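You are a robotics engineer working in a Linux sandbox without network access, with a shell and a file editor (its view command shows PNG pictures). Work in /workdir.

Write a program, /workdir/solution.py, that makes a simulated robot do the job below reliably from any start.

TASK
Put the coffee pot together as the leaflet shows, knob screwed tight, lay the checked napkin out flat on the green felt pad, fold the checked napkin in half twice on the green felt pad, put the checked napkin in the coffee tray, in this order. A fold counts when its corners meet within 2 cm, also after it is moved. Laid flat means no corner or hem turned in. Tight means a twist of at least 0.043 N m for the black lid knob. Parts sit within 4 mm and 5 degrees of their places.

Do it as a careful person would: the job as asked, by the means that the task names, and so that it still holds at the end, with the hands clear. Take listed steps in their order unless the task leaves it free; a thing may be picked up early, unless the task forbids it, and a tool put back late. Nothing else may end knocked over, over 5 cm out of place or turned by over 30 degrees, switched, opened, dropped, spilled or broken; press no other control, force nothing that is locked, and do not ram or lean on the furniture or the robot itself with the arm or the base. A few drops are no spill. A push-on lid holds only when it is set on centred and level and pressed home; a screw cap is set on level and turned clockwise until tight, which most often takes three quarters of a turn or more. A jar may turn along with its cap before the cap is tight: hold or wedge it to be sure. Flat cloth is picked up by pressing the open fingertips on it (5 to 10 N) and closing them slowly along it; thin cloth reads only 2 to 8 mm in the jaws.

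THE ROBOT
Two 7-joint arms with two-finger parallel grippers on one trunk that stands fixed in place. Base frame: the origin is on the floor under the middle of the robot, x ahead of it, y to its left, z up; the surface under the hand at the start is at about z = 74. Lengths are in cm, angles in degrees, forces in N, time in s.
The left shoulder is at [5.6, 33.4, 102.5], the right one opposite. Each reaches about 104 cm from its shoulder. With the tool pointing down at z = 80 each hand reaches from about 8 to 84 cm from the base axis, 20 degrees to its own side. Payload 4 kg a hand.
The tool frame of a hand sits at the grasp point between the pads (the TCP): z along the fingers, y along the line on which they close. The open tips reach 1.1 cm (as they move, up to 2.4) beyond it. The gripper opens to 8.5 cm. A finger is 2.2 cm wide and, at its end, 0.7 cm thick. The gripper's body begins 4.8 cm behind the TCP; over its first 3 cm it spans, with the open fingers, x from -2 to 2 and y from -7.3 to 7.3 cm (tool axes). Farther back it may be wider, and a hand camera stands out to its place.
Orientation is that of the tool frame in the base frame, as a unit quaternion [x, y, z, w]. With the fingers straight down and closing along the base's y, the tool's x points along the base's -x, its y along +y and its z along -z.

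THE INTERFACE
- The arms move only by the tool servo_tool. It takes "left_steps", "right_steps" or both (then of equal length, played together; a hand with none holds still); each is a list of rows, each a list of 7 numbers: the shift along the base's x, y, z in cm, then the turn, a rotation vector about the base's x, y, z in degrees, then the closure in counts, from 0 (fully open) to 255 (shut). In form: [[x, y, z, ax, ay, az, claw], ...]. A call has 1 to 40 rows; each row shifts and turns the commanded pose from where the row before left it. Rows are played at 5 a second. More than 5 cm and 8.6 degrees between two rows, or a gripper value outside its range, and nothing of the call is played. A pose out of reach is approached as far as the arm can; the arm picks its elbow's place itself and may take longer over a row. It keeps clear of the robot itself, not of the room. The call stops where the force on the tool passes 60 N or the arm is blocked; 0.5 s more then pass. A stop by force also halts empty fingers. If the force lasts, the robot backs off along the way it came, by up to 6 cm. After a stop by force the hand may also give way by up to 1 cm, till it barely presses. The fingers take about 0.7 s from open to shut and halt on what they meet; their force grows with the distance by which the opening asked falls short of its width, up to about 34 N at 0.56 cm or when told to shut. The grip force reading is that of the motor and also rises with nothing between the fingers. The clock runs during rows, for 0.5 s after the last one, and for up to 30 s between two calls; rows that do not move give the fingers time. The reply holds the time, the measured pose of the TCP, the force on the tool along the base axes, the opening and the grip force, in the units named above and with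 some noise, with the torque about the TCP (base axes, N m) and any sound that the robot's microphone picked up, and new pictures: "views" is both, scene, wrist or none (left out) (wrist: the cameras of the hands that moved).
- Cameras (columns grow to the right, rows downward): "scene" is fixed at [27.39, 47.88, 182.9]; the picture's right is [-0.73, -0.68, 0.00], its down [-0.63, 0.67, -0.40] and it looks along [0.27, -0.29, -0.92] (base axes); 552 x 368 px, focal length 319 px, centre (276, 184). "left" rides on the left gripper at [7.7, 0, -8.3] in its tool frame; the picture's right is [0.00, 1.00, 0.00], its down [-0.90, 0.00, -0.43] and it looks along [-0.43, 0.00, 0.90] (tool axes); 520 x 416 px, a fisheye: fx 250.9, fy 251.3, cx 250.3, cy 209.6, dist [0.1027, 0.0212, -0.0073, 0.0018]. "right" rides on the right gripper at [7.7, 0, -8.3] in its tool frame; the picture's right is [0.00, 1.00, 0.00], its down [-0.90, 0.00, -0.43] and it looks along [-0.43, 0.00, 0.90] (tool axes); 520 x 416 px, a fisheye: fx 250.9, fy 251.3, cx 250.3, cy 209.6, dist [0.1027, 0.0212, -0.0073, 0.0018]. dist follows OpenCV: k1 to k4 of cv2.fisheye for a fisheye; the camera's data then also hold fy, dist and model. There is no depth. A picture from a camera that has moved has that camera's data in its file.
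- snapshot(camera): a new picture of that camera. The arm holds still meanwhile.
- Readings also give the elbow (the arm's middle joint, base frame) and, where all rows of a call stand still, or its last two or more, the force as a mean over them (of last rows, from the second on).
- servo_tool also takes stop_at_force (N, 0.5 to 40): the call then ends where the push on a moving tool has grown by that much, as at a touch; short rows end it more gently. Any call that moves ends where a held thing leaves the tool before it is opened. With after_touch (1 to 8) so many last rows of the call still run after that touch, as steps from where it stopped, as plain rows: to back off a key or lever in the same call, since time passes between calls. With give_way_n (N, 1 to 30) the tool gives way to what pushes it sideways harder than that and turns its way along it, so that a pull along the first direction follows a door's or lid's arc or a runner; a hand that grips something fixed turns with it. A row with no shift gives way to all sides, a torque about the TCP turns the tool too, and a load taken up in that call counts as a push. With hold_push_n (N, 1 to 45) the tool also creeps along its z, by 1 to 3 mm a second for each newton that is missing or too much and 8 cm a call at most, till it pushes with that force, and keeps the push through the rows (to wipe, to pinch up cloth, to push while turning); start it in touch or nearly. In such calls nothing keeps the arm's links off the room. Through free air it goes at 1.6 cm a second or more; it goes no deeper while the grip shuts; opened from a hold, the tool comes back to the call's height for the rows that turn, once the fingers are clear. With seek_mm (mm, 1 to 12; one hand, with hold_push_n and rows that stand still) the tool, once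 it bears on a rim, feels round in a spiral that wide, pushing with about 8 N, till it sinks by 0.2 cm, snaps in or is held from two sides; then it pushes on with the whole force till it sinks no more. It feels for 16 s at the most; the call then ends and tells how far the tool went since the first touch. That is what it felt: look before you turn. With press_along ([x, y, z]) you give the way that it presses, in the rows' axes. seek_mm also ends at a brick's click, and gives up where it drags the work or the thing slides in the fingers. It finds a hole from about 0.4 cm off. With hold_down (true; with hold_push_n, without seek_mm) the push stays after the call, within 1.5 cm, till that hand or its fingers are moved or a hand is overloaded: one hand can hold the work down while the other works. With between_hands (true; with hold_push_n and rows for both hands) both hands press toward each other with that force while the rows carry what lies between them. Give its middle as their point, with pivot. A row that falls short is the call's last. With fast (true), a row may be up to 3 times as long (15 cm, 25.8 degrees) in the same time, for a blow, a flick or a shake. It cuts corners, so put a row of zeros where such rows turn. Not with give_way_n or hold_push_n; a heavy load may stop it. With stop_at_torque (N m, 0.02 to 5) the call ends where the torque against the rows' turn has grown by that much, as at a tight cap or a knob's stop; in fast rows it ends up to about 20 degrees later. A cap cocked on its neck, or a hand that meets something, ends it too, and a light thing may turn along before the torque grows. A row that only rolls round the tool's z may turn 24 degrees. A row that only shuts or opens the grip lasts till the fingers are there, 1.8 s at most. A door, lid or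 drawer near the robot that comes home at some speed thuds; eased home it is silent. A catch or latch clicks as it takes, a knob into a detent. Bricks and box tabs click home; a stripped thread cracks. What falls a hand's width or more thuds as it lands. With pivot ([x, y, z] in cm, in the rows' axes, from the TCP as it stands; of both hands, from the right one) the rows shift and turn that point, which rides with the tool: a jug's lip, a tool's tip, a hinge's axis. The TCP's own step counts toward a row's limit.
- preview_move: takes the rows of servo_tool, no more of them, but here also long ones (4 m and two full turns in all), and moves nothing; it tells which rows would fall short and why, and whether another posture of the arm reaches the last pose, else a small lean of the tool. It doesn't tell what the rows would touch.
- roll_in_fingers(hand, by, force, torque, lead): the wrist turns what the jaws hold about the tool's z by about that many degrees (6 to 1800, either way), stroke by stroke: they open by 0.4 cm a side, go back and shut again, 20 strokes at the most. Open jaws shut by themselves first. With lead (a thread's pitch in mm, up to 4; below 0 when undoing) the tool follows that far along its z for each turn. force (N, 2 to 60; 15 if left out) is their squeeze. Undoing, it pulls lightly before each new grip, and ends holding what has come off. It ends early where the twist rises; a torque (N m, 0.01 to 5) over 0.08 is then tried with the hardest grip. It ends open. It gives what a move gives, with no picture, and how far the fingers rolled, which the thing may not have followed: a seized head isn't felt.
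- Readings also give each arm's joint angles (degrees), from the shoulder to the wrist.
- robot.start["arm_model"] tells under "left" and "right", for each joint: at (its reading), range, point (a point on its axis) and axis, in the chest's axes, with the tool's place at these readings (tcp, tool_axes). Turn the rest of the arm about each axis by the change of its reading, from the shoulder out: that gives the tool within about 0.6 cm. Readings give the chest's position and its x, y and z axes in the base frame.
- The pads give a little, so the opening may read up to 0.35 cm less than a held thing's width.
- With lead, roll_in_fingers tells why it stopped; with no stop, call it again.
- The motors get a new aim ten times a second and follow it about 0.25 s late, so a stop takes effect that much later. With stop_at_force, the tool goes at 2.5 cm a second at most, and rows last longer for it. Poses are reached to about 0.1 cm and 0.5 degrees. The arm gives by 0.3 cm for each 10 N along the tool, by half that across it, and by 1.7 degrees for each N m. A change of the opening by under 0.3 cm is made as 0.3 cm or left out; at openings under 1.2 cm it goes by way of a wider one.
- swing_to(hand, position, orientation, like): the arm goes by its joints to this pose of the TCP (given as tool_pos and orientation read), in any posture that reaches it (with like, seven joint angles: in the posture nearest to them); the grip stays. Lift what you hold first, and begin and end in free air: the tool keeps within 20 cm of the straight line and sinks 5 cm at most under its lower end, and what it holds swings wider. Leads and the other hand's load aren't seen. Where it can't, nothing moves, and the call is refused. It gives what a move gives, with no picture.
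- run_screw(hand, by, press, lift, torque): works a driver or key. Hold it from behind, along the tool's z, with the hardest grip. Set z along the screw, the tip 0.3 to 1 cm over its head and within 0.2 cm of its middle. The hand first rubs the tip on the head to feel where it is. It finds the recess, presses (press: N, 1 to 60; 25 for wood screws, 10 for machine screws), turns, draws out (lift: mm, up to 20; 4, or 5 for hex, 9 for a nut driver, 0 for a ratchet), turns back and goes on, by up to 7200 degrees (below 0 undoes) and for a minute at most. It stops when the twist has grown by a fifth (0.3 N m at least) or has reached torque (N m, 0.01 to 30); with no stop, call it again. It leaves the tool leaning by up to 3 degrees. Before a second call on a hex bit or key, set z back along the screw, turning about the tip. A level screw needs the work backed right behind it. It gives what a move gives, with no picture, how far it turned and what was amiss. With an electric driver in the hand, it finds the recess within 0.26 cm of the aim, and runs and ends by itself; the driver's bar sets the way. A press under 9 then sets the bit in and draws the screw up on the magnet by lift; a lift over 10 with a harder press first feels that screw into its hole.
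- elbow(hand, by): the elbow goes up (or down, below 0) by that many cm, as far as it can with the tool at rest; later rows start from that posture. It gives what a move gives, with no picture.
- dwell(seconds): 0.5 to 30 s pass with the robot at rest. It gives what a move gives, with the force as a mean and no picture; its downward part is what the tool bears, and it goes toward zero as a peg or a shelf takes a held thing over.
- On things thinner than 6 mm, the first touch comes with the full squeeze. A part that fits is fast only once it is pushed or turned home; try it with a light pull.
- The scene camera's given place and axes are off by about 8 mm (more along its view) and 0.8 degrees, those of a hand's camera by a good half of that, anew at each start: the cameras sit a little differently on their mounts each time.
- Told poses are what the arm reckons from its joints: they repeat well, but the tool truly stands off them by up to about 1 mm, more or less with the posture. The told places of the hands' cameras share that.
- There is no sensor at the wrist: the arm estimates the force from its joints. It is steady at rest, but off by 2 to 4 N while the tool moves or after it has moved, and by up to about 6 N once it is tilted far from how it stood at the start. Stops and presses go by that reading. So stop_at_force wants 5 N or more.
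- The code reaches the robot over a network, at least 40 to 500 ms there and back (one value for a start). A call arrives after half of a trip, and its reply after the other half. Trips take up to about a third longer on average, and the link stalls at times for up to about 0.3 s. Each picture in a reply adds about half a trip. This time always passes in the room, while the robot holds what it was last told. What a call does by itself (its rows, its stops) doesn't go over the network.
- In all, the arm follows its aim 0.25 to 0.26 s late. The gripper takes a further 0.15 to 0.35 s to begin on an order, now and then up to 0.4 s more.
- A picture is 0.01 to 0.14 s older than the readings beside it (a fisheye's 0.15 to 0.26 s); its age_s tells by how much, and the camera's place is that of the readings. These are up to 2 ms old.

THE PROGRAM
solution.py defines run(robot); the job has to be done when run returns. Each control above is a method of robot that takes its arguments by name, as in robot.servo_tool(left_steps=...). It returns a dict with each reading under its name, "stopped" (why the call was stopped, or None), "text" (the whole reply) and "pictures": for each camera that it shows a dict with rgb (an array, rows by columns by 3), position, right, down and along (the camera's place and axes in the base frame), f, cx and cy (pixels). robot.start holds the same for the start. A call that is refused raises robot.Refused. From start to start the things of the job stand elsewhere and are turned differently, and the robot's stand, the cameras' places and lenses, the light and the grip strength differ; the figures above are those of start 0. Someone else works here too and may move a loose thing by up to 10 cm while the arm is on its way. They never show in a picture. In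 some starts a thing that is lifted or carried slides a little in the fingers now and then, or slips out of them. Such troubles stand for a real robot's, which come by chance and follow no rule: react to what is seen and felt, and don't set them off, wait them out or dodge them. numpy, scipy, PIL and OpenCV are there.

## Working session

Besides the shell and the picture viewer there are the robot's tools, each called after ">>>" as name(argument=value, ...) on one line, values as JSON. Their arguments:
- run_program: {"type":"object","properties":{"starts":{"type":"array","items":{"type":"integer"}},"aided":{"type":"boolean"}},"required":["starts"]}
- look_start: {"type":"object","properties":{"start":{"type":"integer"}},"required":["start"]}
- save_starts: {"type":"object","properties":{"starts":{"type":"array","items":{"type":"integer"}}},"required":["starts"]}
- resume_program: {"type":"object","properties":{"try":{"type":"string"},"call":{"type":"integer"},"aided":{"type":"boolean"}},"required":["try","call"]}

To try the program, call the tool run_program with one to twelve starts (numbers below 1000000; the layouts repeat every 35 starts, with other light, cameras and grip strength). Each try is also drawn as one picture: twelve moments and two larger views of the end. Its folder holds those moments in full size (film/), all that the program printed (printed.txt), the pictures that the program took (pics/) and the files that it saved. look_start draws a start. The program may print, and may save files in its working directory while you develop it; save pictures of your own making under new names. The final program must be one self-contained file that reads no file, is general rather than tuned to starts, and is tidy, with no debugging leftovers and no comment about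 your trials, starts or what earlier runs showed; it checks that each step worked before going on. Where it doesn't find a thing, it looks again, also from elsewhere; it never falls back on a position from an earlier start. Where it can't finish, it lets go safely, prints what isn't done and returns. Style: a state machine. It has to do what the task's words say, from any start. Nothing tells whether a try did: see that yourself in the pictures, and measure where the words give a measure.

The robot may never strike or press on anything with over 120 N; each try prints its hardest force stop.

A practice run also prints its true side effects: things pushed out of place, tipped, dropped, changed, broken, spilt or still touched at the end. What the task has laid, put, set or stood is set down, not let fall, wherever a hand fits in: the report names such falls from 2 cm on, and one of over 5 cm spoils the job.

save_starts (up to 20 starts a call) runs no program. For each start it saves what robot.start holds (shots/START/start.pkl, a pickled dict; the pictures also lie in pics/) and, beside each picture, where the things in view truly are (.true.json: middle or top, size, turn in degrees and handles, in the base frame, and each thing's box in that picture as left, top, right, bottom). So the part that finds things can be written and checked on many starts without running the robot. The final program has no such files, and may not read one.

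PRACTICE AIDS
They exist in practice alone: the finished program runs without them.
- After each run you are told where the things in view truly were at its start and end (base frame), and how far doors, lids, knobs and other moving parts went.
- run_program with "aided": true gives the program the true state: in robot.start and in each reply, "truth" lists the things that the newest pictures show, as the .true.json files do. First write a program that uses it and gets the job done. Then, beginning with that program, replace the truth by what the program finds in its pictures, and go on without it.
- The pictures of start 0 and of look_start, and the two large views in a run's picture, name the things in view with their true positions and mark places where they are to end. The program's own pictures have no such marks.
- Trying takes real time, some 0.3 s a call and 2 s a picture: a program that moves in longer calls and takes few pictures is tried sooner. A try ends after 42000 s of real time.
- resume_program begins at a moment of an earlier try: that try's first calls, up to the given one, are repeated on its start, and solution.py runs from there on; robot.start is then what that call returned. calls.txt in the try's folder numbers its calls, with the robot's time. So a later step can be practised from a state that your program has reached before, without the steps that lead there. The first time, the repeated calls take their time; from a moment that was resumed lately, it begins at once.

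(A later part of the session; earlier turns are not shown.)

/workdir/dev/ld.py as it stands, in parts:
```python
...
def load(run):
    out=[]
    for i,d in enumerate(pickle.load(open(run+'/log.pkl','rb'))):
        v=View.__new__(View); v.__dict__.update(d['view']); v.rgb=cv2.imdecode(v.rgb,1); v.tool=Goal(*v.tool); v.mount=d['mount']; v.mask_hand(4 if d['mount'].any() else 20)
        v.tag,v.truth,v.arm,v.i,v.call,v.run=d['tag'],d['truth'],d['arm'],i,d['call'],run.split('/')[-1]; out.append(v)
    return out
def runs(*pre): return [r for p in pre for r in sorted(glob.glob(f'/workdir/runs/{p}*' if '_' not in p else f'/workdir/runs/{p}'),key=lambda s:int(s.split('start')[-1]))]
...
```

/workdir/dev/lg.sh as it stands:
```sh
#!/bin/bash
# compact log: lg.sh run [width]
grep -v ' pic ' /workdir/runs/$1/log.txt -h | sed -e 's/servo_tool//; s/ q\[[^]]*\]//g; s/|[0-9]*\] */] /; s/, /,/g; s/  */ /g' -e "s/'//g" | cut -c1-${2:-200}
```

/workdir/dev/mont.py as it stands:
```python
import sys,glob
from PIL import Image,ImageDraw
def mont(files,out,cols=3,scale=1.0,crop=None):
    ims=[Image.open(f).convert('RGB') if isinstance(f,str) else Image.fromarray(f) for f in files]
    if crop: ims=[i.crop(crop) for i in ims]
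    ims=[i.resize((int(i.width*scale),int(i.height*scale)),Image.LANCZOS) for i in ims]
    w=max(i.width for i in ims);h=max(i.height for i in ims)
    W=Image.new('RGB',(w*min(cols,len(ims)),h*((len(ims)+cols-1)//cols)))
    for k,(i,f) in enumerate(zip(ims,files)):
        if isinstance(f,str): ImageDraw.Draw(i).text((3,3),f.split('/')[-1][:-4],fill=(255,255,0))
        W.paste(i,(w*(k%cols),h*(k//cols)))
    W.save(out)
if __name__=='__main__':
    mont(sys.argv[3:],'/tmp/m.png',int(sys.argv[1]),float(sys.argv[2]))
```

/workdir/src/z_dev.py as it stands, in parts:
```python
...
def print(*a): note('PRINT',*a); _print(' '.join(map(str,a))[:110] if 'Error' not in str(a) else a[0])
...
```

```bash
cd /workdir && cat src/m_job.py
```

```text
# ---------------------------------------------------------------- the state machine

class Machine:
    """Each state is a method that does one step, checks it and returns the next state."""

    patience = 8

    def __init__(self, rig):
        self.rig, self.room = rig, rig.room
        self.visits = Counter()

    def run(self):
        """Runs from the state begin to the end; False where a state has been tried too often."""
        state = self.begin
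        while state is not None:
            self.visits[state.__name__] += 1
            if self.visits[state.__name__] > self.patience:
                with contextlib.suppress(Trouble, self.rig.robot.Refused):
                    self.abandon()
                return False
            try:
                state = state()
            except (Trouble, self.rig.robot.Refused) as trouble:
                print("%s: %s" % (state.__name__, trouble))
                state = self.recover
        return True

    def abandon(self):
        for arm in self.rig.arms:
            self.free_hand(arm)

    def raise_hand(self, arm, by):
        self.rig.move({arm: [arm.within_reach(arm.goal._replace(pos=arm.pos + by * UP))]}, step=1.5)

    def free_hand(self, arm):
        self.rig.grip(arm, min(arm.gap + 1.5, OPEN))
        self.raise_hand(arm, 8)

    def search_shift(self, state):
        """Nothing at first; then ever other and wider steps aside, for a state that looks for something."""
        return 4 * min(self.visits[state] - 1, 3) * heading(130 * self.visits[state])

    def sight_tray(self, near):
        arm = self.rig.right
        view = self.rig.look(arm, viewpoint(at(near, TABLE), 40, 0, (30, 0)))
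        tray = find_tray(view, near, self.room.pad)
        self.room.tray = tray or self.room.tray
        return tray

    def rest_goal(self, arm):
        beside = 0.0 if self.room.pad is None else self.room.pad.centre[1]
        return Goal(np.array([48.0, beside + 36 * arm.side, TABLE + 34]), attitude(0, (14, 0)), OPEN)

    def park(self, arm):
        if norm(arm.pos - self.rest_goal(arm).pos) > 2:
            self.rig.travel(arm, self.rest_goal(arm))
        if abs(arm.joints[2]) > 25:
            self.rig.swing(arm, self.rest_goal(arm))


class Bearings(Machine):
    """Finds the pad and calibrates both hand cameras on it."""

    duty = "finding the green pad"

    def begin(self):
        for arm in self.rig.arms:
            self.rig.swing(arm, self.rest_goal(arm))
        return self.seek_pad

    def recover(self):
        return self.begin

    def seek_pad(self):
        ahead = np.array([58.0, (0, 15, -15)[(self.visits["seek_pad"] - 1) % 3], TABLE])
        self.room.pad = find_pad(self.rig.look(self.rig.right, viewpoint(ahead, 44)))
        return self.seek_pad if self.room.pad is None else self.calibrate_camera

    def calibrate_camera(self):
        arm = self.rig.left if self.rig.right.mount.any() else self.rig.right
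        middle = at(self.room.pad.centre, PAD_TOP)
        views = [self.rig.look(arm, viewpoint(middle, distance, yaw * arm.side, lean))
                 for distance, yaw, lean in ((34, 80, (8, 8 * arm.side)), (34, -70, (8, 0)), (42, 0, (14, 0)))]
        mount, pad, misfit = calibrate(views, find_pad(views[-1]) or self.room.pad)
        if misfit > 0.1 or np.abs(mount).max() > 3:
            raise Trouble("the pad's edges do not fit")
        arm.mount, self.room.pad = mount, pad
        return self.seek_tray if arm is self.rig.right else None

    def seek_tray(self):
        if not self.sight_tray(self.room.pad.centre + [22, -32] + self.search_shift("seek_tray")):
            return self.seek_tray
        self.park(self.rig.right)
        return self.calibrate_camera


class Assembly(Machine):
    """Stacks the parts on the pot in the leaflet's order with the left hand, and screws the knob tight."""

    duty = "putting the coffee pot together"

    def __init__(self, rig):
        super().__init__(rig)
        self.arm = rig.left
        self.stack = [POT]
        self.feet = {}
        self.spout = heading(0)
        self.held = None
        self.sag = 0.0
        self.set_in = self.threaded = False

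    @property
    def part(self):
        return LEAFLET[len(self.stack) - 1]

    @property
    def stack_top(self):
        return TABLE + max(part.seat + part.height for part in self.stack)

    def record(self, part, foot):
        self.feet[part] = foot
        self.room.posts[part.name] = [(foot, part.radius, foot[2] + part.height)]
        if part is POT:
            self.room.posts[part.name] += [(foot[:2] + out * self.spout, 1.5, foot[2] + part.height)
                                           for out in (-8.7, -6.5, 6.5, 8.7)]

    def holding(self, part):
        return self.arm.asked_gap == SHUT and -0.3 < self.arm.gap - part.grasp.width < 0.5

    def held_pose(self):
        """The held part's foot and axis in the base frame."""
        foot, axis = self.held
        return self.arm.pos + self.arm.axes @ foot, self.arm.axes @ axis

    def note_held(self, foot, axis):
        self.held = (foot - self.arm.pos) @ self.arm.axes, axis @ self.arm.axes

    def carrying_goal(self, foot, yaw):
        """The goal that holds the part upright with its foot there."""
        axes = attitude(yaw)
        axis = axes @ self.held[1]
        axes = turn(unit(np.cross(axis, UP)) * np.degrees(np.arccos(np.clip(axis[2], -1, 1)))) @ axes
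        return Goal(foot - axes @ self.held[0], axes, SHUT)

    def carry(self, part, foot, yaw):
        rim = self.held[0] + part.radius * unit(np.cross(at(heading(np.arange(0, 360, 30)), 0), self.held[1]))
        self.rig.travel(self.arm, self.carrying_goal(foot, yaw), rim, (part.name,), step=3)

    def grasp_goal(self, part):
        """The most upright grasp of the part that the arm reaches with room around the hand."""
        foot, grasp, arm = self.feet[part], part.grasp, self.arm
        options = []
        for swing, side, tilt in itertools.product(range(-140, 141, 20), (1, -1), (0, 8, 16, 24)):
            yaw = bearing(arm.outward(foot)) + swing
            axes = attitude(yaw, tilt * heading(yaw))
            tips = foot + at(side * grasp.radius * heading(yaw + 90), part.height - grasp.depth + tilt / 90)
            goal = Goal(tips - tip_length(grasp.width) * axes[:, 2], axes, grasp.gap)
            room = self.room.clearance(arm.outline(goal), self.beneath(part))
            slack = arm.slack(goal._replace(pos=goal.pos + 4 * UP))
            options.append((min(room, 3) + 5 * min(slack, 0.3) - tilt / 16 - abs(swing) / 200, goal))
        return max(options, key=lambda option: option[0])[1]

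    def beneath(self, part):
        """The names of the part and of those that it stands on."""
        return [other.name for other, foot in self.feet.items() if norm((foot - self.feet[part])[:2]) < 3]

    def sight(self, view, part, half):
        """Looks for the part around where it was; how far it has moved, or None if it is not there."""
        foot = self.feet[part]
        sighting = find_part([view], part, foot, half, foot[2])
        note("sight", part.name, sighting.foot, sighting.quality)
        if sighting.quality < part.ring.least:
            return None
        self.record(part, sighting.foot)
        return norm(sighting.foot - foot)

    def take(self, part):
        """Grips the part, unless a look on the way shows that it stands elsewhere."""
        rig, arm = self.rig, self.arm
        goal = self.grasp_goal(part)
        grip = goal.pos - self.feet[part]
        on_table = self.feet[part][2] < TABLE + 1
        hovers = [Goal(part.height * UP - 4.5 * goal.axes[:, 2], goal.axes, OPEN),
                  goal._replace(pos=grip + (part.grasp.depth + 0.8) * UP)]
        for hover in hovers:
            hover = arm.within_reach(hover._replace(pos=self.feet[part] + hover.pos))
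            if hover.gap == OPEN and (not on_table or self.room.clearance(arm.outline(hover), [part.name]) < 1.5):
                continue
            rig.travel(arm, hover if on_table else hover._replace(pos=hover.pos + 2.5 * UP))
            moved = self.sight(rig.picture(arm), part, 3) if on_table else 0
            if moved is None or moved > 0.7:
                raise Trouble("the %s is not where it was" % part.name)
        goal = goal._replace(pos=self.feet[part] + grip)
        rig.go({arm: [goal._replace(pos=at(goal.pos, arm.pos[2] - 0.4)), goal]}, stop_at_force=10)
        rig.grip(arm, SHUT)
        if not self.holding(part):
            raise Trouble("the jaws read %.1f cm on the %s" % (arm.gap, part.name))
        across = (self.feet[part] - arm.pos) @ arm.axes[:, 1]
        self.note_held(self.feet[part] + arm.axes[:, 1] * (np.sign(across) * part.grasp.radius - across), UP)
        self.sag = sag_of(rig.picture(arm), part, self.held_pose()[0])
        note("gripped", part.name, arm.gap, "nominal", err(part, self.held_pose()[0] + part.height / 2 * UP, arm), self.sag)

    def lower(self, *feet):
        """Lowers the held part's foot through these places till it is borne; how far short it stopped."""
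        arm = self.arm
        grip = arm.pos - self.held_pose()[0]
        for _ in range(2):
            ahead = [foot for foot in feet[:-1] if foot[2] < self.held_pose()[0][2]] + [feet[-1]]
            self.rig.move({arm: [Goal(foot + grip) for foot in ahead]}, step=0.3, stop_at_force=7)
            if self.held_pose()[0][2] - feet[-1][2] < 0.15:
                break
        return self.held_pose()[0][2] - feet[-1][2]

    def let_go(self, part):
        foot = self.held_pose()[0]
        self.rig.grip(self.arm, part.grasp.width + 1.4)
        self.held = None
        self.record(part, foot)
        rise = part.grasp.depth + (3.5 if part is TAMPER else 1.5)
        self.raise_hand(self.arm, rise + 0.5)

    def look_down_on(self, part):
        target = at(self.feet[POT], max(self.stack_top, TABLE + part.seat + part.height))
        return self.rig.look(self.arm, viewpoint(target, 23, bearing(self.arm.outward(target))))

    # The states.

    def begin(self):
        return self.survey

    def recover(self):
        if self.held is not None and self.holding(self.part):
            return self.set_aside
        self.held = None
        self.free_hand(self.arm)
        if self.threaded:
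            return self.screw
        near_stack = POT in self.feet and norm((self.arm.pos - self.feet[POT])[:2]) < 10
        return self.inspect if near_stack else self.survey

    def abandon(self):
        if self.held is not None and self.holding(self.part):
            self.set_aside()
        super().abandon()

    def survey(self):
        middle = self.room.pad.centre + [0, 40]
        shift = 4 * heading(130 * self.visits["survey"]) * (self.visits["survey"] > 1)
        views = [self.rig.look(self.arm, viewpoint(at(middle + shift + offset, TABLE), 40, 0, lean))
                 for offset, lean in (((-8, -4), (14, 0)), ((10, -2), (25, 0)), ((0, 12), (14, 10)))]
        found = []
        for part in (POT, LID, CHAMBER, SIEVE, TAMPER, KNOB):
            if part in self.stack[1:]:
                continue
            shown = self.topmost if part is POT else part
            sighting = find_part(views, shown, middle, 32, TABLE + shown.seat * (part is POT), found)
            note("survey", part.name, sighting.foot, sighting.quality)
            if sighting.quality < shown.ring.least:
                if part in (POT, self.part):
                    return self.survey
                continue
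            found.append((part, at(sighting.foot, TABLE if part is POT else self.room.ground(sighting.foot))))
            if part is POT:
                self.spout = spout_line(views, found[0][1])
                self.shift_stack(shown, sighting.foot)
            else:
                self.record(*found[-1])
        return self.measure_pot if len(self.stack) == 1 else self.pick

    @property
    def topmost(self):
        return max(self.stack, key=lambda part: part.seat + part.height)

    def shift_stack(self, part, foot):
        """Follows the whole stack if one of its parts shows that it has been moved."""
        if POT not in self.feet:
            self.record(POT, foot)
        shift = at(foot - self.feet[part], 0)
        if norm(shift) > 0.6:
            for member in self.stack:
                self.record(member, self.feet[member] + shift)
        return norm(shift) > 0.6

    def measure_pot(self):
        moved = self.sight(self.look_down_on(POT), POT, 3)
        if moved is None:
            return self.survey
        return self.draw_pot if norm(self.overreach()) > 0.6 else self.pick

    def overreach(self):
        """The shift of the pot that lets an upright hand work on top of the stack."""
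        top = Goal(at(self.feet[POT], TABLE + 26), attitude(0))
        return self.arm.within_reach(top).pos - top.pos

    def draw_pot(self):
        shift = self.overreach()
        self.take(POT)
        start = self.arm.pos + 0.6 * UP
        self.rig.move({self.arm: [Goal(start), Goal(start + shift + 0.5 * unit(shift))]}, step=0.5)
        self.lower(at(self.held_pose()[0], TABLE))
        self.let_go(POT)
        self.record(POT, at(self.feet[POT], TABLE))
        return self.measure_pot

    def pick(self):
        if self.part not in self.feet:
            return self.survey
        self.take(self.part)
        self.rig.go({self.arm: [Goal(self.arm.pos + 2.5 * UP)]}, step=1)
        if self.part is KNOB and self.held[1][2] > -0.998:
            return self.set_aside
        return self.offer

    def set_aside(self):
        """Stands the part on the pad, to take it afresh."""
        spot = at(self.room.pad.centre + [-4, 4], PAD_TOP)
        self.carry(self.part, spot + 2 * UP, 0)
        self.lower(spot)
        self.let_go(self.part)
        self.record(self.part, spot)
        return self.survey

    def offer(self):
        """Holds the part just short of the stack, where one picture shows both."""
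        part, outward = self.part, self.arm.outward(self.feet[POT])
        self.carry(part, at(self.feet[POT][:2] - 8.5 * outward, self.stack_top + 2.5), bearing(outward))
        if not self.holding(part):
            raise Trouble("the %s has slipped out" % part.name)
        view = self.rig.picture(self.arm)
        below = find_part([view], self.topmost, self.feet[self.topmost], 11, self.feet[self.topmost][2])
        note("below", below.foot - self.feet[self.topmost], below.quality)
        if below.quality < self.topmost.ring.least:
            raise Trouble("the pot is not where it was")
        if self.shift_stack(self.topmost, below.foot):
            return self.set_aside if part is CHAMBER and norm(self.overreach()) > 0.6 else self.offer
        slid = sag_of(view, part, self.held_pose()[0]) - self.sag
        note("slid", slid)
        if slid > 0.3 and part is not KNOB:
            self.note_held(self.held_pose()[0] - slid * UP, UP)
        self.record(self.topmost, below.foot if self.topmost is not POT else (below.foot + self.feet[POT]) / 2)
        note("held", part.name, self.arm.gap, "nominal", err(part, self.held_pose()[0] + part.height / 2 * UP, self.arm))
        return self.start_thread if part is KNOB else self.seat

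    def seat(self):
        """Enters the mouth below at its middle, and comes to rest on the pot's axis."""
        part, arm = self.part, self.arm
        mouth = at(self.feet[self.topmost], self.stack_top)
        over = self.carrying_goal(mouth + 2 * UP, bearing(arm.outward(mouth)))
        self.rig.go({arm: [over]}, step=2, rest=1)
        short = self.lower(mouth + 0.3 * UP, mouth - 0.3 * UP, at(self.feet[POT], TABLE + part.seat + 0.2),
                           at(self.feet[POT], TABLE + part.seat))
        note("short", short)
        if short > (2.0 if part is TAMPER else 0.45):
            self.rig.move({arm: [over]}, step=1)
            return self.offer if self.visits["seat"] % 2 else self.set_aside
        self.let_go(part)
        self.set_in = True
        return self.inspect

    def inspect(self):
        """Looks whether the part sits in its place, or lies on top of the stack."""
        part = self.part
        view = self.look_down_on(part)
        shown = part._replace(ring=TAMPER_HEAD) if part is TAMPER else part
        seated = find_part([view], shown, self.feet[POT], 2, TABLE + part.seat)
        note("inspect", part.name, seated.foot - self.feet[POT], seated.quality, "ERR", err(part, seated.foot + part.height / 2 * UP))
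        if self.set_in and seated.quality > shown.ring.least and norm((seated.foot - self.feet[POT])[:2]) < 0.35:
            self.record(part, seated.foot)
            self.stack.append(part)
            self.visits.clear()
            self.set_in = False
            return None if part is KNOB else self.pick
        self.set_in = False
        if self.threaded:
            return self.screw
        atop = find_part([view], part, self.feet[POT], 5, self.stack_top)
        best = max(seated, atop, key=lambda sighting: sighting.quality)
        note("atop", atop.foot - self.feet[POT], atop.quality)
        if best.quality < part.ring.least:
            return self.survey
        self.record(part, best.foot)
        return self.pick

    def twist(self, angle, push):
        """Turns the knob clockwise while pressing, so that friction holds the lid."""
        count = int(angle / 12) + 1
        row = [0.0, 0.0, 0.0, *map(float, self.arm.axes[:, 2] * angle / count), counts(SHUT)]
        stopped = self.rig.play({self.arm: [[0.0] * 6 + [counts(SHUT)]] * 3 + [row] * count}, hold_push_n=push)
        if stopped:
            raise Trouble(stopped)

    def start_thread(self):
        """Sets the knob on the stud and gives it a first turn; it has caught if the lid then rises with it."""
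        rig, arm, lid = self.rig, self.arm, self.feet[LID]
        over = self.carrying_goal(at(lid, self.stack_top + 1.5), bearing(arm.outward(lid)) + STROKE / 2)
        rig.go({arm: [over._replace(pos=at(arm.pos, over.pos[2])), over]}, step=2)
        rig.settle(arm, over)
        short = self.lower(at(lid, TABLE + KNOB.seat + THREAD))
        note("short", short)
        if short > 0.2 or self.visits["start_thread"] > 1:
            rig.play({arm: [[0.0] * 6 + [counts(SHUT)]] * 3}, hold_push_n=6, seek_mm=3)
        self.twist(STROKE, 5)
        low, sag = arm.pos, sag_of(rig.picture(arm), LID, lid)
        rig.settle(arm, Goal(low + 0.7 * UP), step=0.5)
        risen = sag - sag_of(rig.picture(arm), LID, lid)
        note("risen", risen, arm.pos - low)
        if risen < 0.3:
            return self.offer
        rig.move({arm: [Goal(low + 0.1 * UP)]}, step=0.3)
        self.held, self.threaded = None, True
        return self.screw

    def screw(self):
        """Runs the knob down with a turn to spare, then presses harder: the lid slips only above the wanted twist."""
        rig, arm = self.rig, self.arm
        grip = at(self.feet[POT], TABLE + KNOB.seat + KNOB.height - 1.2 + tip_length(KNOB.grasp.width))
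        middle, loose = bearing(arm.outward(grip)), KNOB.grasp.width + 1.7
        if norm(arm.pos - grip) > 2:
            rig.travel(arm, Goal(grip + 2.5 * UP, attitude(middle), loose))
        for angle, push in [(STROKE, 5)] * 6 + [(45, 12)] * 2:
            rig.grip(arm, loose)
            rig.move({arm: [Goal(grip + push / 15 * UP, attitude(middle + angle / 2))]})
            rig.settle(arm, Goal(grip))
            rig.grip(arm, SHUT)
            if not self.holding(KNOB):
                self.threaded = False
                raise Trouble("the knob is not on the lid")
            self.twist(angle, push)
        self.note_held(at(grip, TABLE + KNOB.seat), UP)
        self.let_go(KNOB)
        self.set_in = True
        return self.inspect


STROKE = 220
THREAD = 0.3
```

```bash
cd /workdir && cat src/e_parts.py src/y_run.py src/z_dev.py dev/x1.py dev/x_cloth.py dev/e9.py dev/t_seq.py; ls runs | tail -30; grep TRIAL runs/025_start3/log.txt
```

```text
# ---------------------------------------------------------------- the parts of the pot

def paleness(rgb):
    return 0.15 * lightness(rgb) - blueness(rgb)


def darkness(rgb):
    return -0.3 * lightness(rgb)


def coolness(rgb):
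    """White enamel and bare metal are less warm than the wood, and mostly lighter."""
    return 3 * blueness(rgb) + 0.5 * lightness(rgb)


# All parts are round. Each is known by one circle, across which a feature of the colour drops outward.
# A sighting counts from the quality least on.
Ring = namedtuple("Ring", "radius height feature least")
# The jaws, open by gap, take a part at this radius and this deep below its top, and then read width.
Grasp = namedtuple("Grasp", "radius depth gap width")
# seat is the height of the part's foot over the table once it is in place.
Part = namedtuple("Part", "name radius height seat ring grasp")

POT = Part("pot", 5.5, 12.0, 0.0, Ring(4.2, 12.0, paleness, 0.2), Grasp(4.4, 2.0, 3.0, 0.5))
CHAMBER = Part("filter chamber", 4.6, 8.0, 10.6, Ring(4.12, 8.0, paleness, 0.2), Grasp(4.25, 2.2, 3.0, 0.5))
TAMPER = Part("tamper", 3.3, 5.5, 11.0, Ring(3.3, 0.15, coolness, 0.3), Grasp(0.0, 1.5, 3.2, 1.6))
SIEVE = Part("water sieve", 4.6, 1.9, 17.0, Ring(4.6, 1.9, coolness, 0.3), Grasp(4.0, 1.3, 3.2, 1.1))
LID = Part("lid", 4.6, 3.1, 18.0, Ring(4.6, 1.2, blueness, 0.22), Grasp(0.0, 0.55, 2.5, 0.55))
KNOB = Part("knob", 1.3, 2.3, 20.5, Ring(1.3, 1.6, darkness, 0.17), Grasp(0.0, 1.3, 4.5, 2.55))
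TAMPER_HEAD = Ring(0.78, 5.5, lightness, 0.3)
LEAFLET = (CHAMBER, TAMPER, SIEVE, LID, KNOB)

Sighting = namedtuple("Sighting", "foot axis quality")


def ring_map(view, chart, ring, foot_z):
    """For each place: how well the ring fits there (up to 1), and how much of it is in sight."""
    rgb, seen = view.colours(at(chart.xy, foot_z + ring.height))
    slope = np.stack(np.gradient(chart.blur(ring.feature(rgb), 0.12), chart.cell), -1)
    slope *= (seen / (norm(slope) + 0.15))[..., None]
    reach = int(ring.radius / chart.cell) + 3
    offsets = chart.cell * (np.moveaxis(np.indices((2 * reach + 1,) * 2), 0, -1) - reach)
    inset = 0.18 if ring.feature is paleness else 0.0  # blurring spreads a thin rim inward
    band = np.exp(-0.5 * ((norm(offsets) - ring.radius + inset) / 0.12) ** 2)
    band /= band.sum()
    fit = -sum(cv2.filter2D(slope[..., k], -1, band * unit(offsets)[..., k]) for k in range(2))
    return fit, cv2.filter2D(seen.astype(np.float32), -1, band)


def face_fits(view, chart, part, foot_z):
    """For each place: whether what lies within the part's ring has the part's colour (0 to 1)."""
    rgb, _ = view.colours(at(chart.xy, foot_z + part.ring.height))
    blue = chart.blur(blueness(rgb) > 0.17, part.ring.radius / 2)
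    if part is LID:
        return np.clip(2 * blue, 0, 1)
    fits = np.clip(1.5 - 2.5 * blue, 0, 1)
    if part is KNOB:
        light = lightness(rgb)
        fits *= np.clip((chart.blur(light, 2.5) - chart.blur(light, 0.6)) / 0.3, 0, 1)
    return fits


def fit_ring(view, ring, foot, axis=UP, loose=False):
    """Refines where a part stands; if loose, also its height and tilt. Quality is the share of the ring that fits."""
    def pose(state):
        return foot + ring.height * axis + state[:3], unit(axis + at(state[3:], 0))

    def misfit(state, rays):
        centre, normal = pose(state)
        hits = view.origin + rays * ((centre - view.origin) @ normal / (rays @ normal))[:, None]
        return np.r_[norm(hits - centre) - ring.radius, stiffness * state]

    stiffness = np.array([0.03, 0.03, 0.03, 0.3, 0.3] if loose else [0.01, 0.01, 30, 300, 300])
    state, quality = np.zeros(5), 0.0
    tolerance = max(0.12, 1.3 * norm(foot + ring.height * axis - view.origin) / view.focal[0])
    for reach in (4 * tolerance, 2.5 * tolerance):
        centre, normal = pose(state)
        outward = unit(np.cross(at(heading(np.arange(0, 360, 4)), 0), normal))
        points = centre + ring.radius * outward
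        pixels, found = falling_edges(view, points, outward, reach, ring.feature, 0.04)
        if found.sum() < 15:
            return Sighting(foot, axis, 0.0)
        fit = least_squares(misfit, state, args=(view.rays(pixels[found]),), loss="soft_l1", f_scale=0.03)
        state = fit.x
        quality = (np.abs(fit.fun[:-5]) < tolerance).sum() / max(view.colours(points[None])[1].sum(), 30)
    centre, normal = pose(state)
    return Sighting(centre - ring.height * normal, normal, quality)


def find_part(views, part, centre, half, foot_z=TABLE, others=()):
    """The best sighting of the upright part within half of centre, clear of others, given as (part, foot)."""
    chart = Chart(centre, half + part.ring.radius + 1, 0.15)
    total, weights = 0.0, []
    for view in views:
        fit, seen = ring_map(view, chart, part.ring, foot_z)
        steepness = np.clip(-unit(at(chart.xy, foot_z + part.ring.height) - view.origin)[..., 2], 0, 1) ** 2
        total = total + steepness * fit * face_fits(view, chart, part, foot_z)
        weights.append(steepness * seen)
    score = total / np.maximum(sum(weights), 0.6) * (np.abs(chart.xy - centre[:2]).max(-1) <= half)
    for other, foot in others:
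        score *= norm(chart.xy - foot[:2]) > other.radius + part.radius - 1
    sightings = []
    for _ in range(4):
        place, value = chart.peak(score)
        score *= norm(chart.xy - place) > 1
        view = views[np.argmax([chart.read(weight, place) for weight in weights])]
        sighting = fit_ring(view, part.ring, at(place, foot_z))
        sightings.append(sighting._replace(quality=sighting.quality * value))
    return max(sightings, key=lambda sighting: sighting.quality)


def sag_of(view, part, foot):
    """How far below the given place of its foot the part is seen."""
    ring, sags = part.ring, np.arange(-1.2, 2.0, 0.03)
    outward = at(heading(np.arange(0, 360, 5)), 0)
    centres = foot + (ring.height - sags)[:, None, None] * UP
    (inner, seen), (outer, seen_too) = (view.colours(centres + (ring.radius + out) * outward) for out in (-0.1, 0.1))
    drop = np.tanh((ring.feature(inner) - ring.feature(outer)) / 0.3) * (seen & seen_too)
    return sags[np.argmax(drop.sum(1) / np.maximum((seen & seen_too).sum(1), 15))]


def spout_line(views, foot):
    """The direction in which the pot's spout and handle stand out."""
    directions = heading(np.arange(0, 360, 5))
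    points = at(foot[:2] + directions[:, None] * np.arange(6.5, 9.1, 0.5)[:, None], foot[2] + 9)
    looks = [view.colours(points) for view in views]
    blue = np.min([np.where(seen, blueness(rgb), np.inf) for rgb, seen in looks], 0)
    return directions[np.argmax(np.nan_to_num(blue, posinf=0).mean(1).reshape(2, -1).sum(0))]


def run(robot):
    rig = Rig(robot)
    for machine in (Bearings(rig), Assembly(rig)):
        if not machine.run():
            print("Not done:", machine.duty)
            return


# ---- development only
import pickle as _pk, time as _tm, traceback as _tb
_LOG=[]; _F=open('log.txt','w'); _T0=_tm.time(); TRUTH={}; _CLK=[0]
def note(*a):
    s=' '.join(np.array2string(x,precision=2,suppress_small=True,max_line_width=300).replace('\n','') if isinstance(x,np.ndarray) else f'{x:.2f}' if isinstance(x,float) else str(x) for x in a)
    _F.write(f'[{_CLK[0]:.0f}|{_tm.time()-_T0:.0f}] '+s+'\n'); _F.flush()
class _Spy:
    def __init__(s,r):
        s._r=r; s.Refused=r.Refused; s.start=dict(r.start); s.n=0
        if 'left_tool_pos' not in s.start: s.start.update(r.dwell(seconds=.5)); s.n=1
        if 'arm_model' not in s.start: s.start['arm_model']=_MODEL
        s._truth(s.start)
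    def _truth(s,r):
        t=r.get('truth')
        if isinstance(t,dict): t=t.get('things')
        for a in t or []: TRUTH[a['name']]=a
    def __getattr__(s,k):
        f=getattr(s._r,k)
        def g(**kw):
            r=f(**kw); s.n+=1; s._truth(r)
            if k!='snapshot' and 'clock' in r:
                _CLK[0]=r['clock']
                hs=[h for h in('left','right') if h+'_steps' in kw or kw.get('hand')==h] or ['left','right']
                note(f'   #{s.n}',k,{a:b for a,b in kw.items() if 'steps' not in a and a not in('orientation','like','position','hand')} or '',*[f"|{h[0]} {r[h+'_tool_pos']} F{r[h+'_contact_force']} T{r[h+'_torque'][2]} g{r[h+'_finger_gap']} q{np.round(r[h+'_joint angles']).astype(int).tolist()}" for h in hs],('STOP '+r['stopped'][:90]) if r['stopped'] else '',
                  ' / '.join(l for l in r['text'].split('\n') if not l.startswith(('left','right','clock','chest','truth')))[:400])
            return r
        return g
_pic=Rig.picture
def _picture(s,arm):
    v=_pic(s,arm); import sys
    f=sys._getframe(1); tag=[]
    while f and len(tag)<4: tag.append(f.f_code.co_name); f=f.f_back
    d=dict(v.__dict__); d['tool']=tuple(v.tool); d.pop('free'); d['rgb']=cv2.imencode('.png',v.rgb)[1]
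    _LOG.append(dict(view=d,arm=arm.name,mount=arm.mount.copy(),tag=getattr(s,'tag',None) or '<'.join(tag),truth=dict(TRUTH),call=s.robot.n)); note(f'   #{s.robot.n} pic',len(_LOG)-1,arm.name,_LOG[-1]['tag'])
    return v
Rig.picture=_picture
_NAMES={'pot':'blue enamel pot','filter chamber':'filter chamber','tamper':'coffee tamper','water sieve':'water sieve','lid':'enamel lid','knob':'black lid knob'}
def err(part,centre,arm=None):
    t=TRUTH.get(_NAMES[part.name]); return None if t is None else np.r_[(centre-t['centre'])@(np.eye(3) if arm is None else arm.axes),t['tilt']]
def _wrap(cls):
    import functools
    r=cls.run
    class C(Counter):
        def __setitem__(s,k,v): note('STATE',k,v); Counter.__setitem__(s,k,v)
    def run(s): s.visits=C(); return r(s)
    cls.run=run
_wrap(Machine)
_print=print
def print(*a): note('PRINT',*a); _print(' '.join(map(str,a))[:110] if 'Error' not in str(a) else a[0])
_run=run
def run(robot):
    try: _run(_Spy(robot))
    except Exception: note(_tb.format_exc()); print(_tb.format_exc()[-600:])
    finally: _pk.dump(_LOG,open('log.pkl','wb')); note('end'); _F.flush()
_MODEL={'left': {'point': [[6.0, 33.0, -12.84], [5.62, 33.38, 0.0], [13.08, 41.57, 17.9], [20.69, 48.84, 36.13], [36.96, 36.12, 33.21], [45.36, 29.88, 31.55], [45.38, 29.89, 14.81]], 'tcp': [45.4, 29.91, 0.6]}, 'right': {'point': [[6.0, -33.0, -12.84], [6.3, -33.45, 0.0], [11.54, -30.74, 20.2], [15.99, -27.03, 40.44], [29.9, -12.36, 35.34], [37.18, -5.12, 32.73], [37.25, -5.12, 15.98]], 'tcp': [37.31, -5.14, 1.78]}}
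def keep(rig): note('KEEP',repr(dict(pad=[np.array(a).tolist() for a in rig.room.pad],tray=[np.array(a).tolist() for a in rig.room.tray],mounts=[a.mount.tolist() for a in rig.arms],posts={k:[(np.array(p[0]).tolist(),float(p[1]),float(p[2])) for p in v] for k,v in rig.room.posts.items()})))
def run(robot):
    rig=restored(robot); M=Spreading(rig); L,R=rig.arms
    c=M.look_at_cloth(rig.room.pad.centre); q=c.quadrangle(); tips=c.tips()
    t=min(tips,key=lambda t:norm(t.place-NAP()[0,:2])); note(t,NAP()[0])
    def trial(arm,nip,n,push,pics=False):
        G=M.pinch_goals({arm:nip}); g=G[arm]; M.hover(G)
        if pics: rig.go({R:[viewpoint(at(nip.place,75),17,60,50*heading(55))]},rest=1)
        rig.move({arm:[g._replace(pos=g.pos+UP),g]})
        rows=[[0.,0.,-.001*bool(k),0.,0.,0.,counts(g.gap*(1-k/n))] for k in range(n+1)]
        if pics:
            for part in (rows[:1],rows[1:3],rows[3:5],rows[5:]): rig.play({arm:part},hold_push_n=push); rig.picture(R)
        else: rig.play({arm:rows},hold_push_n=push)
        gap=arm.gap; rig.move({arm:[Goal(g.pos+1*UP)]}); note('TRIAL',nip.gap,n,push,round(nip.across-q.yaw),'->',gap,arm.gap)
        M.release([arm])
    trial(L,M.nip_at(t),6,7,True); M.park(L)
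    V=[(g,n,p,a) for g in(3.2,4.2,5.5) for n,p in((6,7),(16,7),(6,11)) for a in(0,45)]
    P=[(x,y) for x in(-10,-5,0,5,10) for y in(-9,-3,3,9)]
    for (g,n,p,a),o in zip(V,P[::2]+P[1::2]):
        trial(R,Nip(q.centre+np.array(o)@heading(np.array([q.yaw,q.yaw+90])),q.yaw+90+a,g,0),n,p)
    M.look_at_cloth(rig.room.pad.centre)


def fake_pot(rig):
    t=TRUTH['blue enamel pot']; c=np.array(t['centre'][:2])
    rig.room.posts['pot']=[(c,5.5,86.),(c,4.6,94),(c,1.5,97)]+[(c+o*heading(t['yaw']),1.5,86.) for o in(-8.7,-6.5,6.5,8.7)]
def run(robot):
    rig=Rig(robot); Bearings(rig).run(); fake_pot(rig); keep(rig)
    Spreading.patience=10
    print('spread',Spreading(rig).run())
def run(robot):
    b=Bot(robot); px,py=58,5.3
    C=np.array([[44.6,-13],[43.7,18.6],[74.8,19.9],[75.7,-11.2]])
    b.move(right=(b.pos('right')+[-10,0,8],None))
    g=5
    pinch2(b,{'left':pinchpose((C[1]+C[2])/2,2,-g/2,g,0,side=-1,lat=-1.7),'right':pinchpose((C[0]+C[3])/2,2,-g/2,g,0,side=1,lat=1.7)},g)
    print(nap(b.snap('left'))); b.snap('right')
    b.move(**{h:[(b.pos(h)+[3,0,16],None),(b.pos(h)+[6,0,16],None)] for h in HS},speed=3); both(b,'up')
    print(nap(b.snap('left')))
    b.move(**{h:[(b.pos(h)+[-19,0,-15],None)] for h in HS},speed=2.5); both(b,'laid')
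    release(b,HS,up=8)
    d=look(b,px,py)
    C=np.array(truth(d)['checked napkin']['own_corners'])[:,:2]
    m=np.array([C[:,0].mean()-7.3,3.6])
    pinch2(b,{'right':pinchpose(m,92,-3,6,0,side=-1,z=74.8)},6)
    print(nap(b.snap('right')))
    b.move(right=[(b.pos('right')+[0,8,17],None)],speed=3); both(b,'up')
    print(nap(b.snap('left')))
    b.move(right=[(b.pos('right')+[0,-19,-16],None)],speed=2.5); both(b,'laid')
    release(b,['right'],up=8)
    d=look(b,px,py)
    b.save()
from ld import *
def padof(v): return Rectangle(np.array(v.truth['green felt pad']['top'][:2]),0,np.array([39,38.5]))
def roomof(v):
    r=Room(); r.pad=padof(v); t=v.truth['coffee tray']; r.tray=Rectangle(np.array(t.get('top',t.get('centre'))[:2]),t['yaw'],TRAY_SIZE); return r
def clothof(v): return Cloth(v,np.array(v.truth['checked napkin']['centre'][:2]),roomof(v))
def draw(v,half=25,cell=.255,centre=None,outline=True):
    t=v.truth['checked napkin']; ch=Chart(t['centre'] if centre is None else centre,half,cell)
    im=disp(v.colours(at(ch.xy,74.5))[0])
    def px(p): i,j=im.shape[0]-1-(np.asarray(p)[:2]-ch.corner)/ch.cell; return int(round(j)),int(round(i))
    if outline:
        try:
            c=clothof(v)
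            for p in c.outline[::3]: cv2.circle(im,px(p),0,(255,255,0))
        except Trouble: pass
    for k,c in enumerate(t['own_corners']):
        p=px(v.on_plane(v.project(np.array(c)),74.5)); cv2.circle(im,p,3,(0,0,255),1); cv2.putText(im,str(k),(p[0]+4,p[1]+10),0,.4,(0,0,255),1)
    return label(im,f"{v.run[4:]} #{v.call} {t['lies_open']}"),px
if __name__=='__main__':
    rows=[[draw(v)[0] for v in load(r) if 'look_at_cloth' in v.tag][int(sys.argv[1]):int(sys.argv[2])] for r in runs(*sys.argv[3:])]
    n=max(map(len,rows)); mont([im for r in rows for im in r+[rows[0][0]*0]*(n-len(r))],'/workdir/dev/o.png',n,1)
021_start8
022_start1
022_start10
022_start11
022_start12
022_start14
022_start16
022_start3
022_start4
022_start5
022_start7
022_start8
022_start9
023_start1
023_start13
023_start17
023_start3
023_start4
023_start5
023_start7
023_start8
024_start0
024_start13
024_start16
024_start17
024_start3
024_start4
024_start5
024_start7
025_start3
[199|472] TRIAL 4.20 6 7 -45 -> 0.20 0.20
```

```bash
cd /workdir && cat dev/ld.py && cd dev && python3 -c "
from ld import *
V=load('025_start3'); print([v.tag for v in V])
mont([cv2.cvtColor(v.rgb,cv2.COLOR_RGB2BGR)[20:300,90:420] for v in V[1:5]],'/workdir/dev/o.png',2,1.6)
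"; cd ..; dev/lg.sh 025_start3 200 | head -30
```

```text
import pickle,glob,sys
sys.path.insert(0,'/workdir/dev')
import builtins; builtins.note=lambda *a:None
from lib import *
import lib
from mont import mont
np.set_printoptions(precision=2,suppress=True,linewidth=200)
def load(run):
    out=[]
    for i,d in enumerate(pickle.load(open(run+'/log.pkl','rb'))):
        v=View.__new__(View); v.__dict__.update(d['view']); v.rgb=cv2.imdecode(v.rgb,1); v.tool=Goal(*v.tool); v.mount=d['mount']; v.mask_hand(4 if d['mount'].any() else 20)
        v.tag,v.truth,v.arm,v.i,v.call,v.run=d['tag'],d['truth'],d['arm'],i,d['call'],run.split('/')[-1]; out.append(v)
    return out
def runs(*pre): return [r for p in pre for r in sorted(glob.glob(f'/workdir/runs/{p}*' if '_' not in p else f'/workdir/runs/{p}'),key=lambda s:int(s.split('start')[-1]))]
def label(im,s,y=12): im=np.ascontiguousarray(im); cv2.putText(im,s,(3,y),0,.45,(0,0,0),3); cv2.putText(im,s,(3,y),0,.45,(255,255,0),1); return im

def loadcal(run):
    V=load(run); M=pickle.load(open('/workdir/dev/mounts.pkl','rb'))
    for v in V:
        if not v.mount.any(): v.remount(M[run.split('start')[-1],v.arm][0]); v.mask_hand(4)
    return V
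def disp(a): return np.ascontiguousarray(np.clip(a,0,255).astype(np.uint8)[::-1,::-1])
[0] KEEP {pad: [[58.03651966250091,0.3486141211769729],0.8272837362302029,[38.66292106742546,38.15127514306347]],tray: [[77.61272552021029,-36.838573651791435],68,[22.5,21.0]],mounts: [[-0.47335150635
[181] #1 |r [51.56,0.38,106.86] F[-0.3,-1.1,-0.9] T-0.02 g8.52 
[181] Tip(place=array([43.08651966,14.64861412]),inward=-52.414934421510274,likeness=0.8495771884918213,stripes=2) [42.8 14.2 74.5]
[185] #3 |l [44.06,13.32,82.74] F[0.0,0.8,0.0] T-0.11 g4.23 
[189] #4 |r [39.51,5.9,77.59] F[0.6,-0.1,-0.1] T-0.01 g8.52 
[190] #5 |l [44.09,13.33,76.74] F[0.4,0.4,2.2] T0.17 g4.23 
[191] #6 {hold_push_n: 7} |l [44.1,13.29,76.73] F[-0.2,0.7,5.8] T0.18 g4.28 
[193] #8 {hold_push_n: 7} |l [43.97,13.43,76.82] F[-1.6,3.7,6.3] T-0.2 g2.92 
[195] #10 {hold_push_n: 7} |l [44.12,13.35,76.86] F[-0.7,1.6,6.2] T-0.19 g1.24 
[198] #12 {hold_push_n: 7} |l [44.23,13.22,76.85] F[1.0,0.5,7.5] T-0.04 g0.2 
[199] #14 |l [43.96,13.41,77.38] F[2.0,-0.4,-1.3] T-0.12 g0.2 
[199] TRIAL 4.20 6 7 -45 -> 0.20 0.20
[201] #15 |l [44.0,13.4,77.4] F[2.0,-0.3,-0.7] T-0.06 g3.49 
[202] #16 |l [43.94,13.37,84.48] F[3.3,2.6,-2.8] T-0.1 g3.49 
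[206] #17 |l [48.11,36.35,108.0] F[2.1,0.8,-1.1] T-0.12 g8.52 
[206] Traceback (most recent call last):
 File "solution.py",line 1560,in run
 try: _run(_Spy(robot))
 ~~~~^^^^^^^^^^^^^
 File "solution.py",line 1505,in run
 trial(R,Nip(q.centre+np.array(o)@heading(np.array([q.yaw,q.yaw+90])),q.yaw+90+a,g,0),n,p)
 ~~~~~^^^^^^^^^^^^^^^^^^^^^^^^^^^^^^^^^^^^^^^^^^^^^^^^^^^^^^^^^^^^^^^^^^^^^^^^^^^^^^^^^^^^
 File "solution.py",line 1492,in trial
 G=M.pinch_goals({arm:nip}); g=G[arm]; M.hover(G)
 ~~~~~~~^^^
 File "solution.py",line 1284,in hover
 self.rig.travel(arm,arm.within_reach(goals[arm]._replace(pos=goals[arm].pos + 6 * UP)))
 ~~~~~~~~~~~~~~~^^^^^^^^^^^^^^^^^^^^^^^^^^^^^^^^^^^^^^^^^^^^^^^^^^^^^^^^^^^^^^^^^^^^^^^^^
 File "solution.py",line 418,in travel
 self.go({arm: self.route(arm,goal,load,ignore)},step=step,rest=2)Traceback (most recent call last):
  File "<string>", line 3, in <module>
    V=load('025_start3'); print([v.tag for v in V])
  File "/workdir/dev/ld.py", line 10, in load
    for i,d in enumerate(pickle.load(open(run+'/log.pkl','rb'))):
                                     ~~~~^^^^^^^^^^^^^^^^^^^^^
FileNotFoundError: [Errno 2] No such file or directory: '025_start3/log.pkl'
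```

View /workdir/dev/o.png

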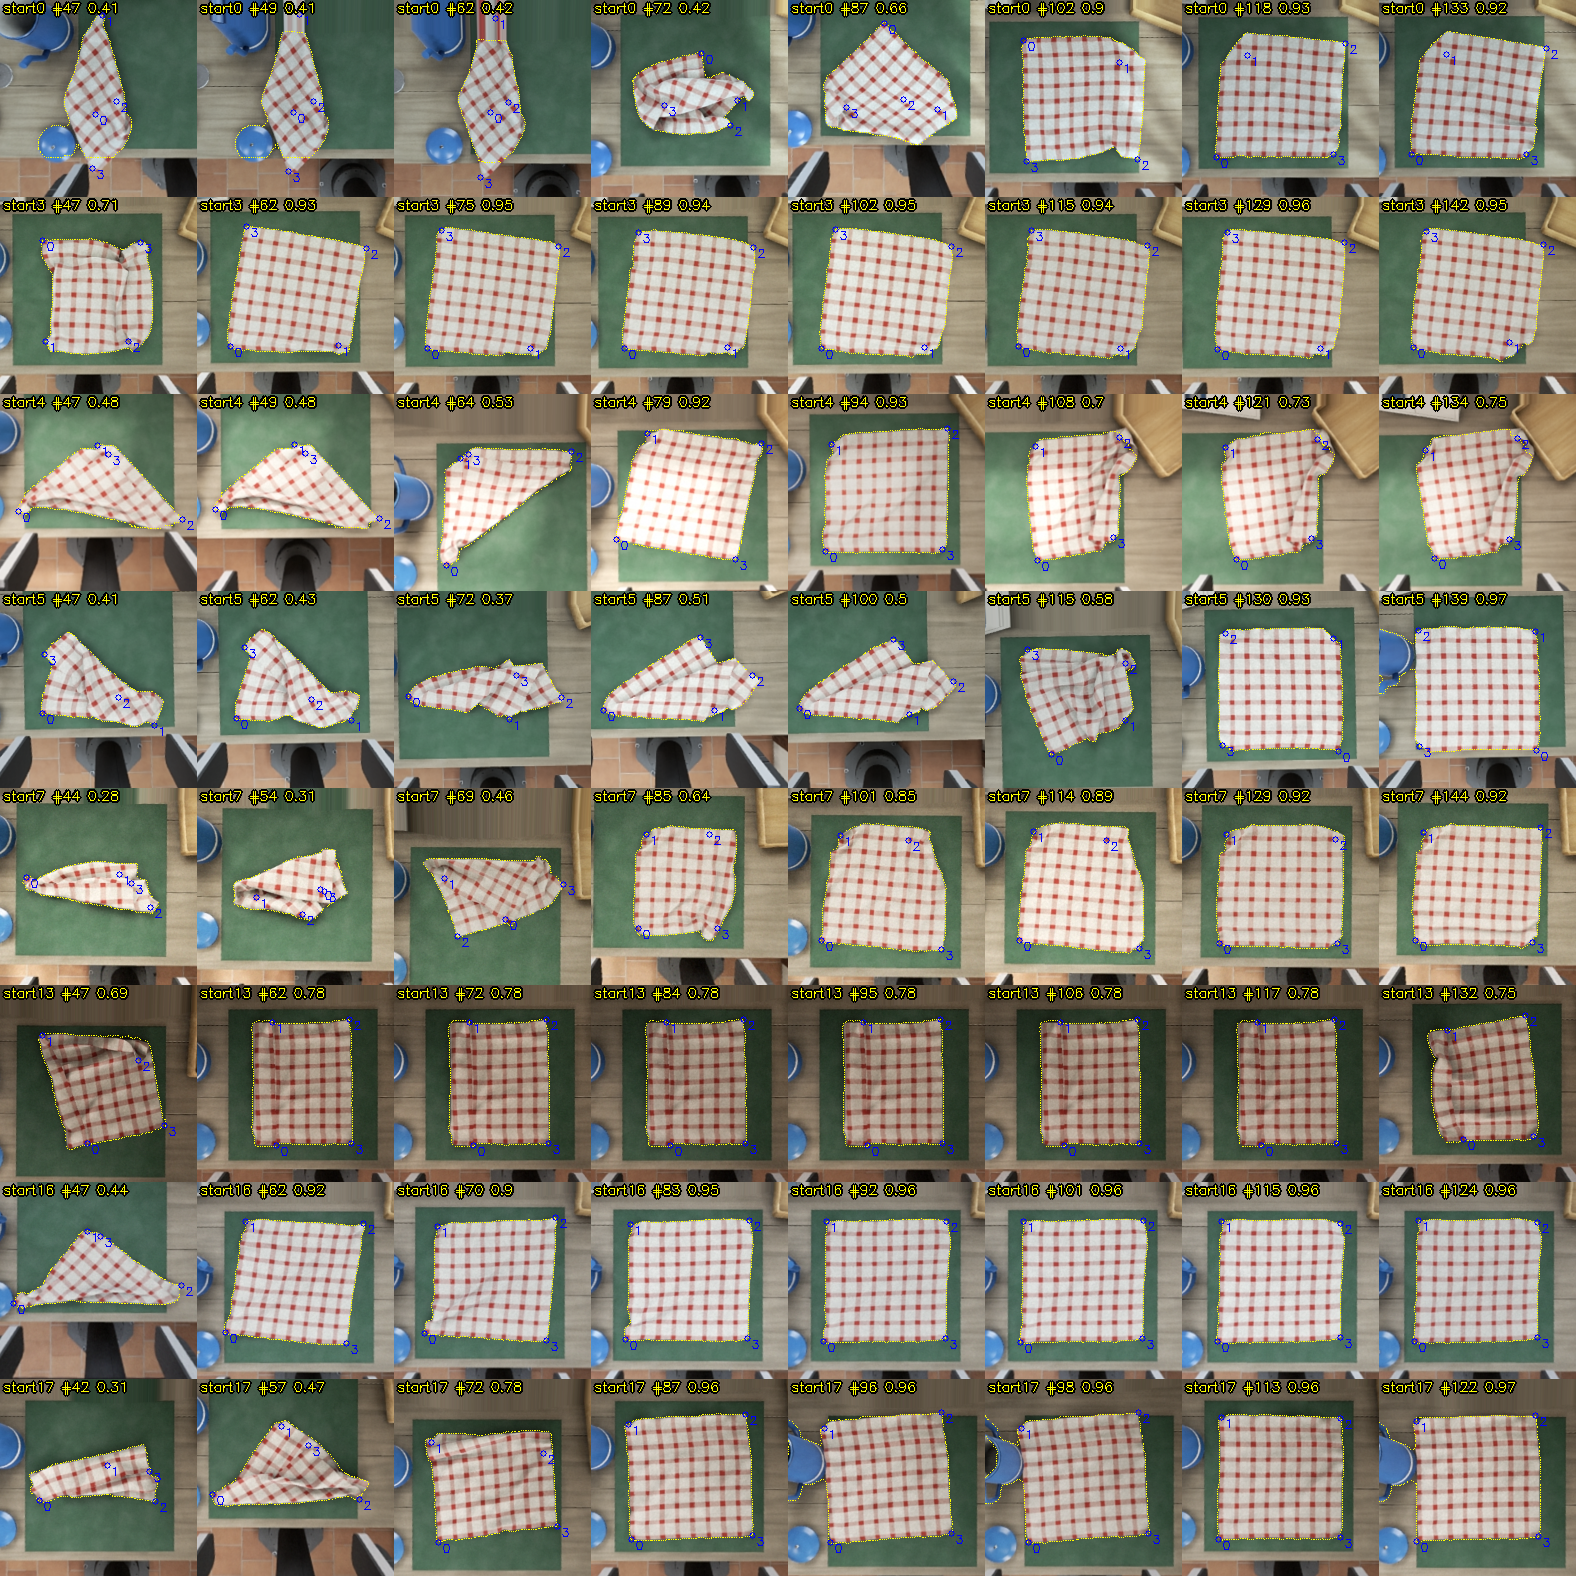

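```bash
cd /workdir/dev && python3 -c "
from ld import *
V=load(runs('025_start3')[0])
mont([v.rgb[20:300,90:420] for v in V[1:5]],'/workdir/dev/o.png',2,1.6)
"
```

```text
(no output)
```

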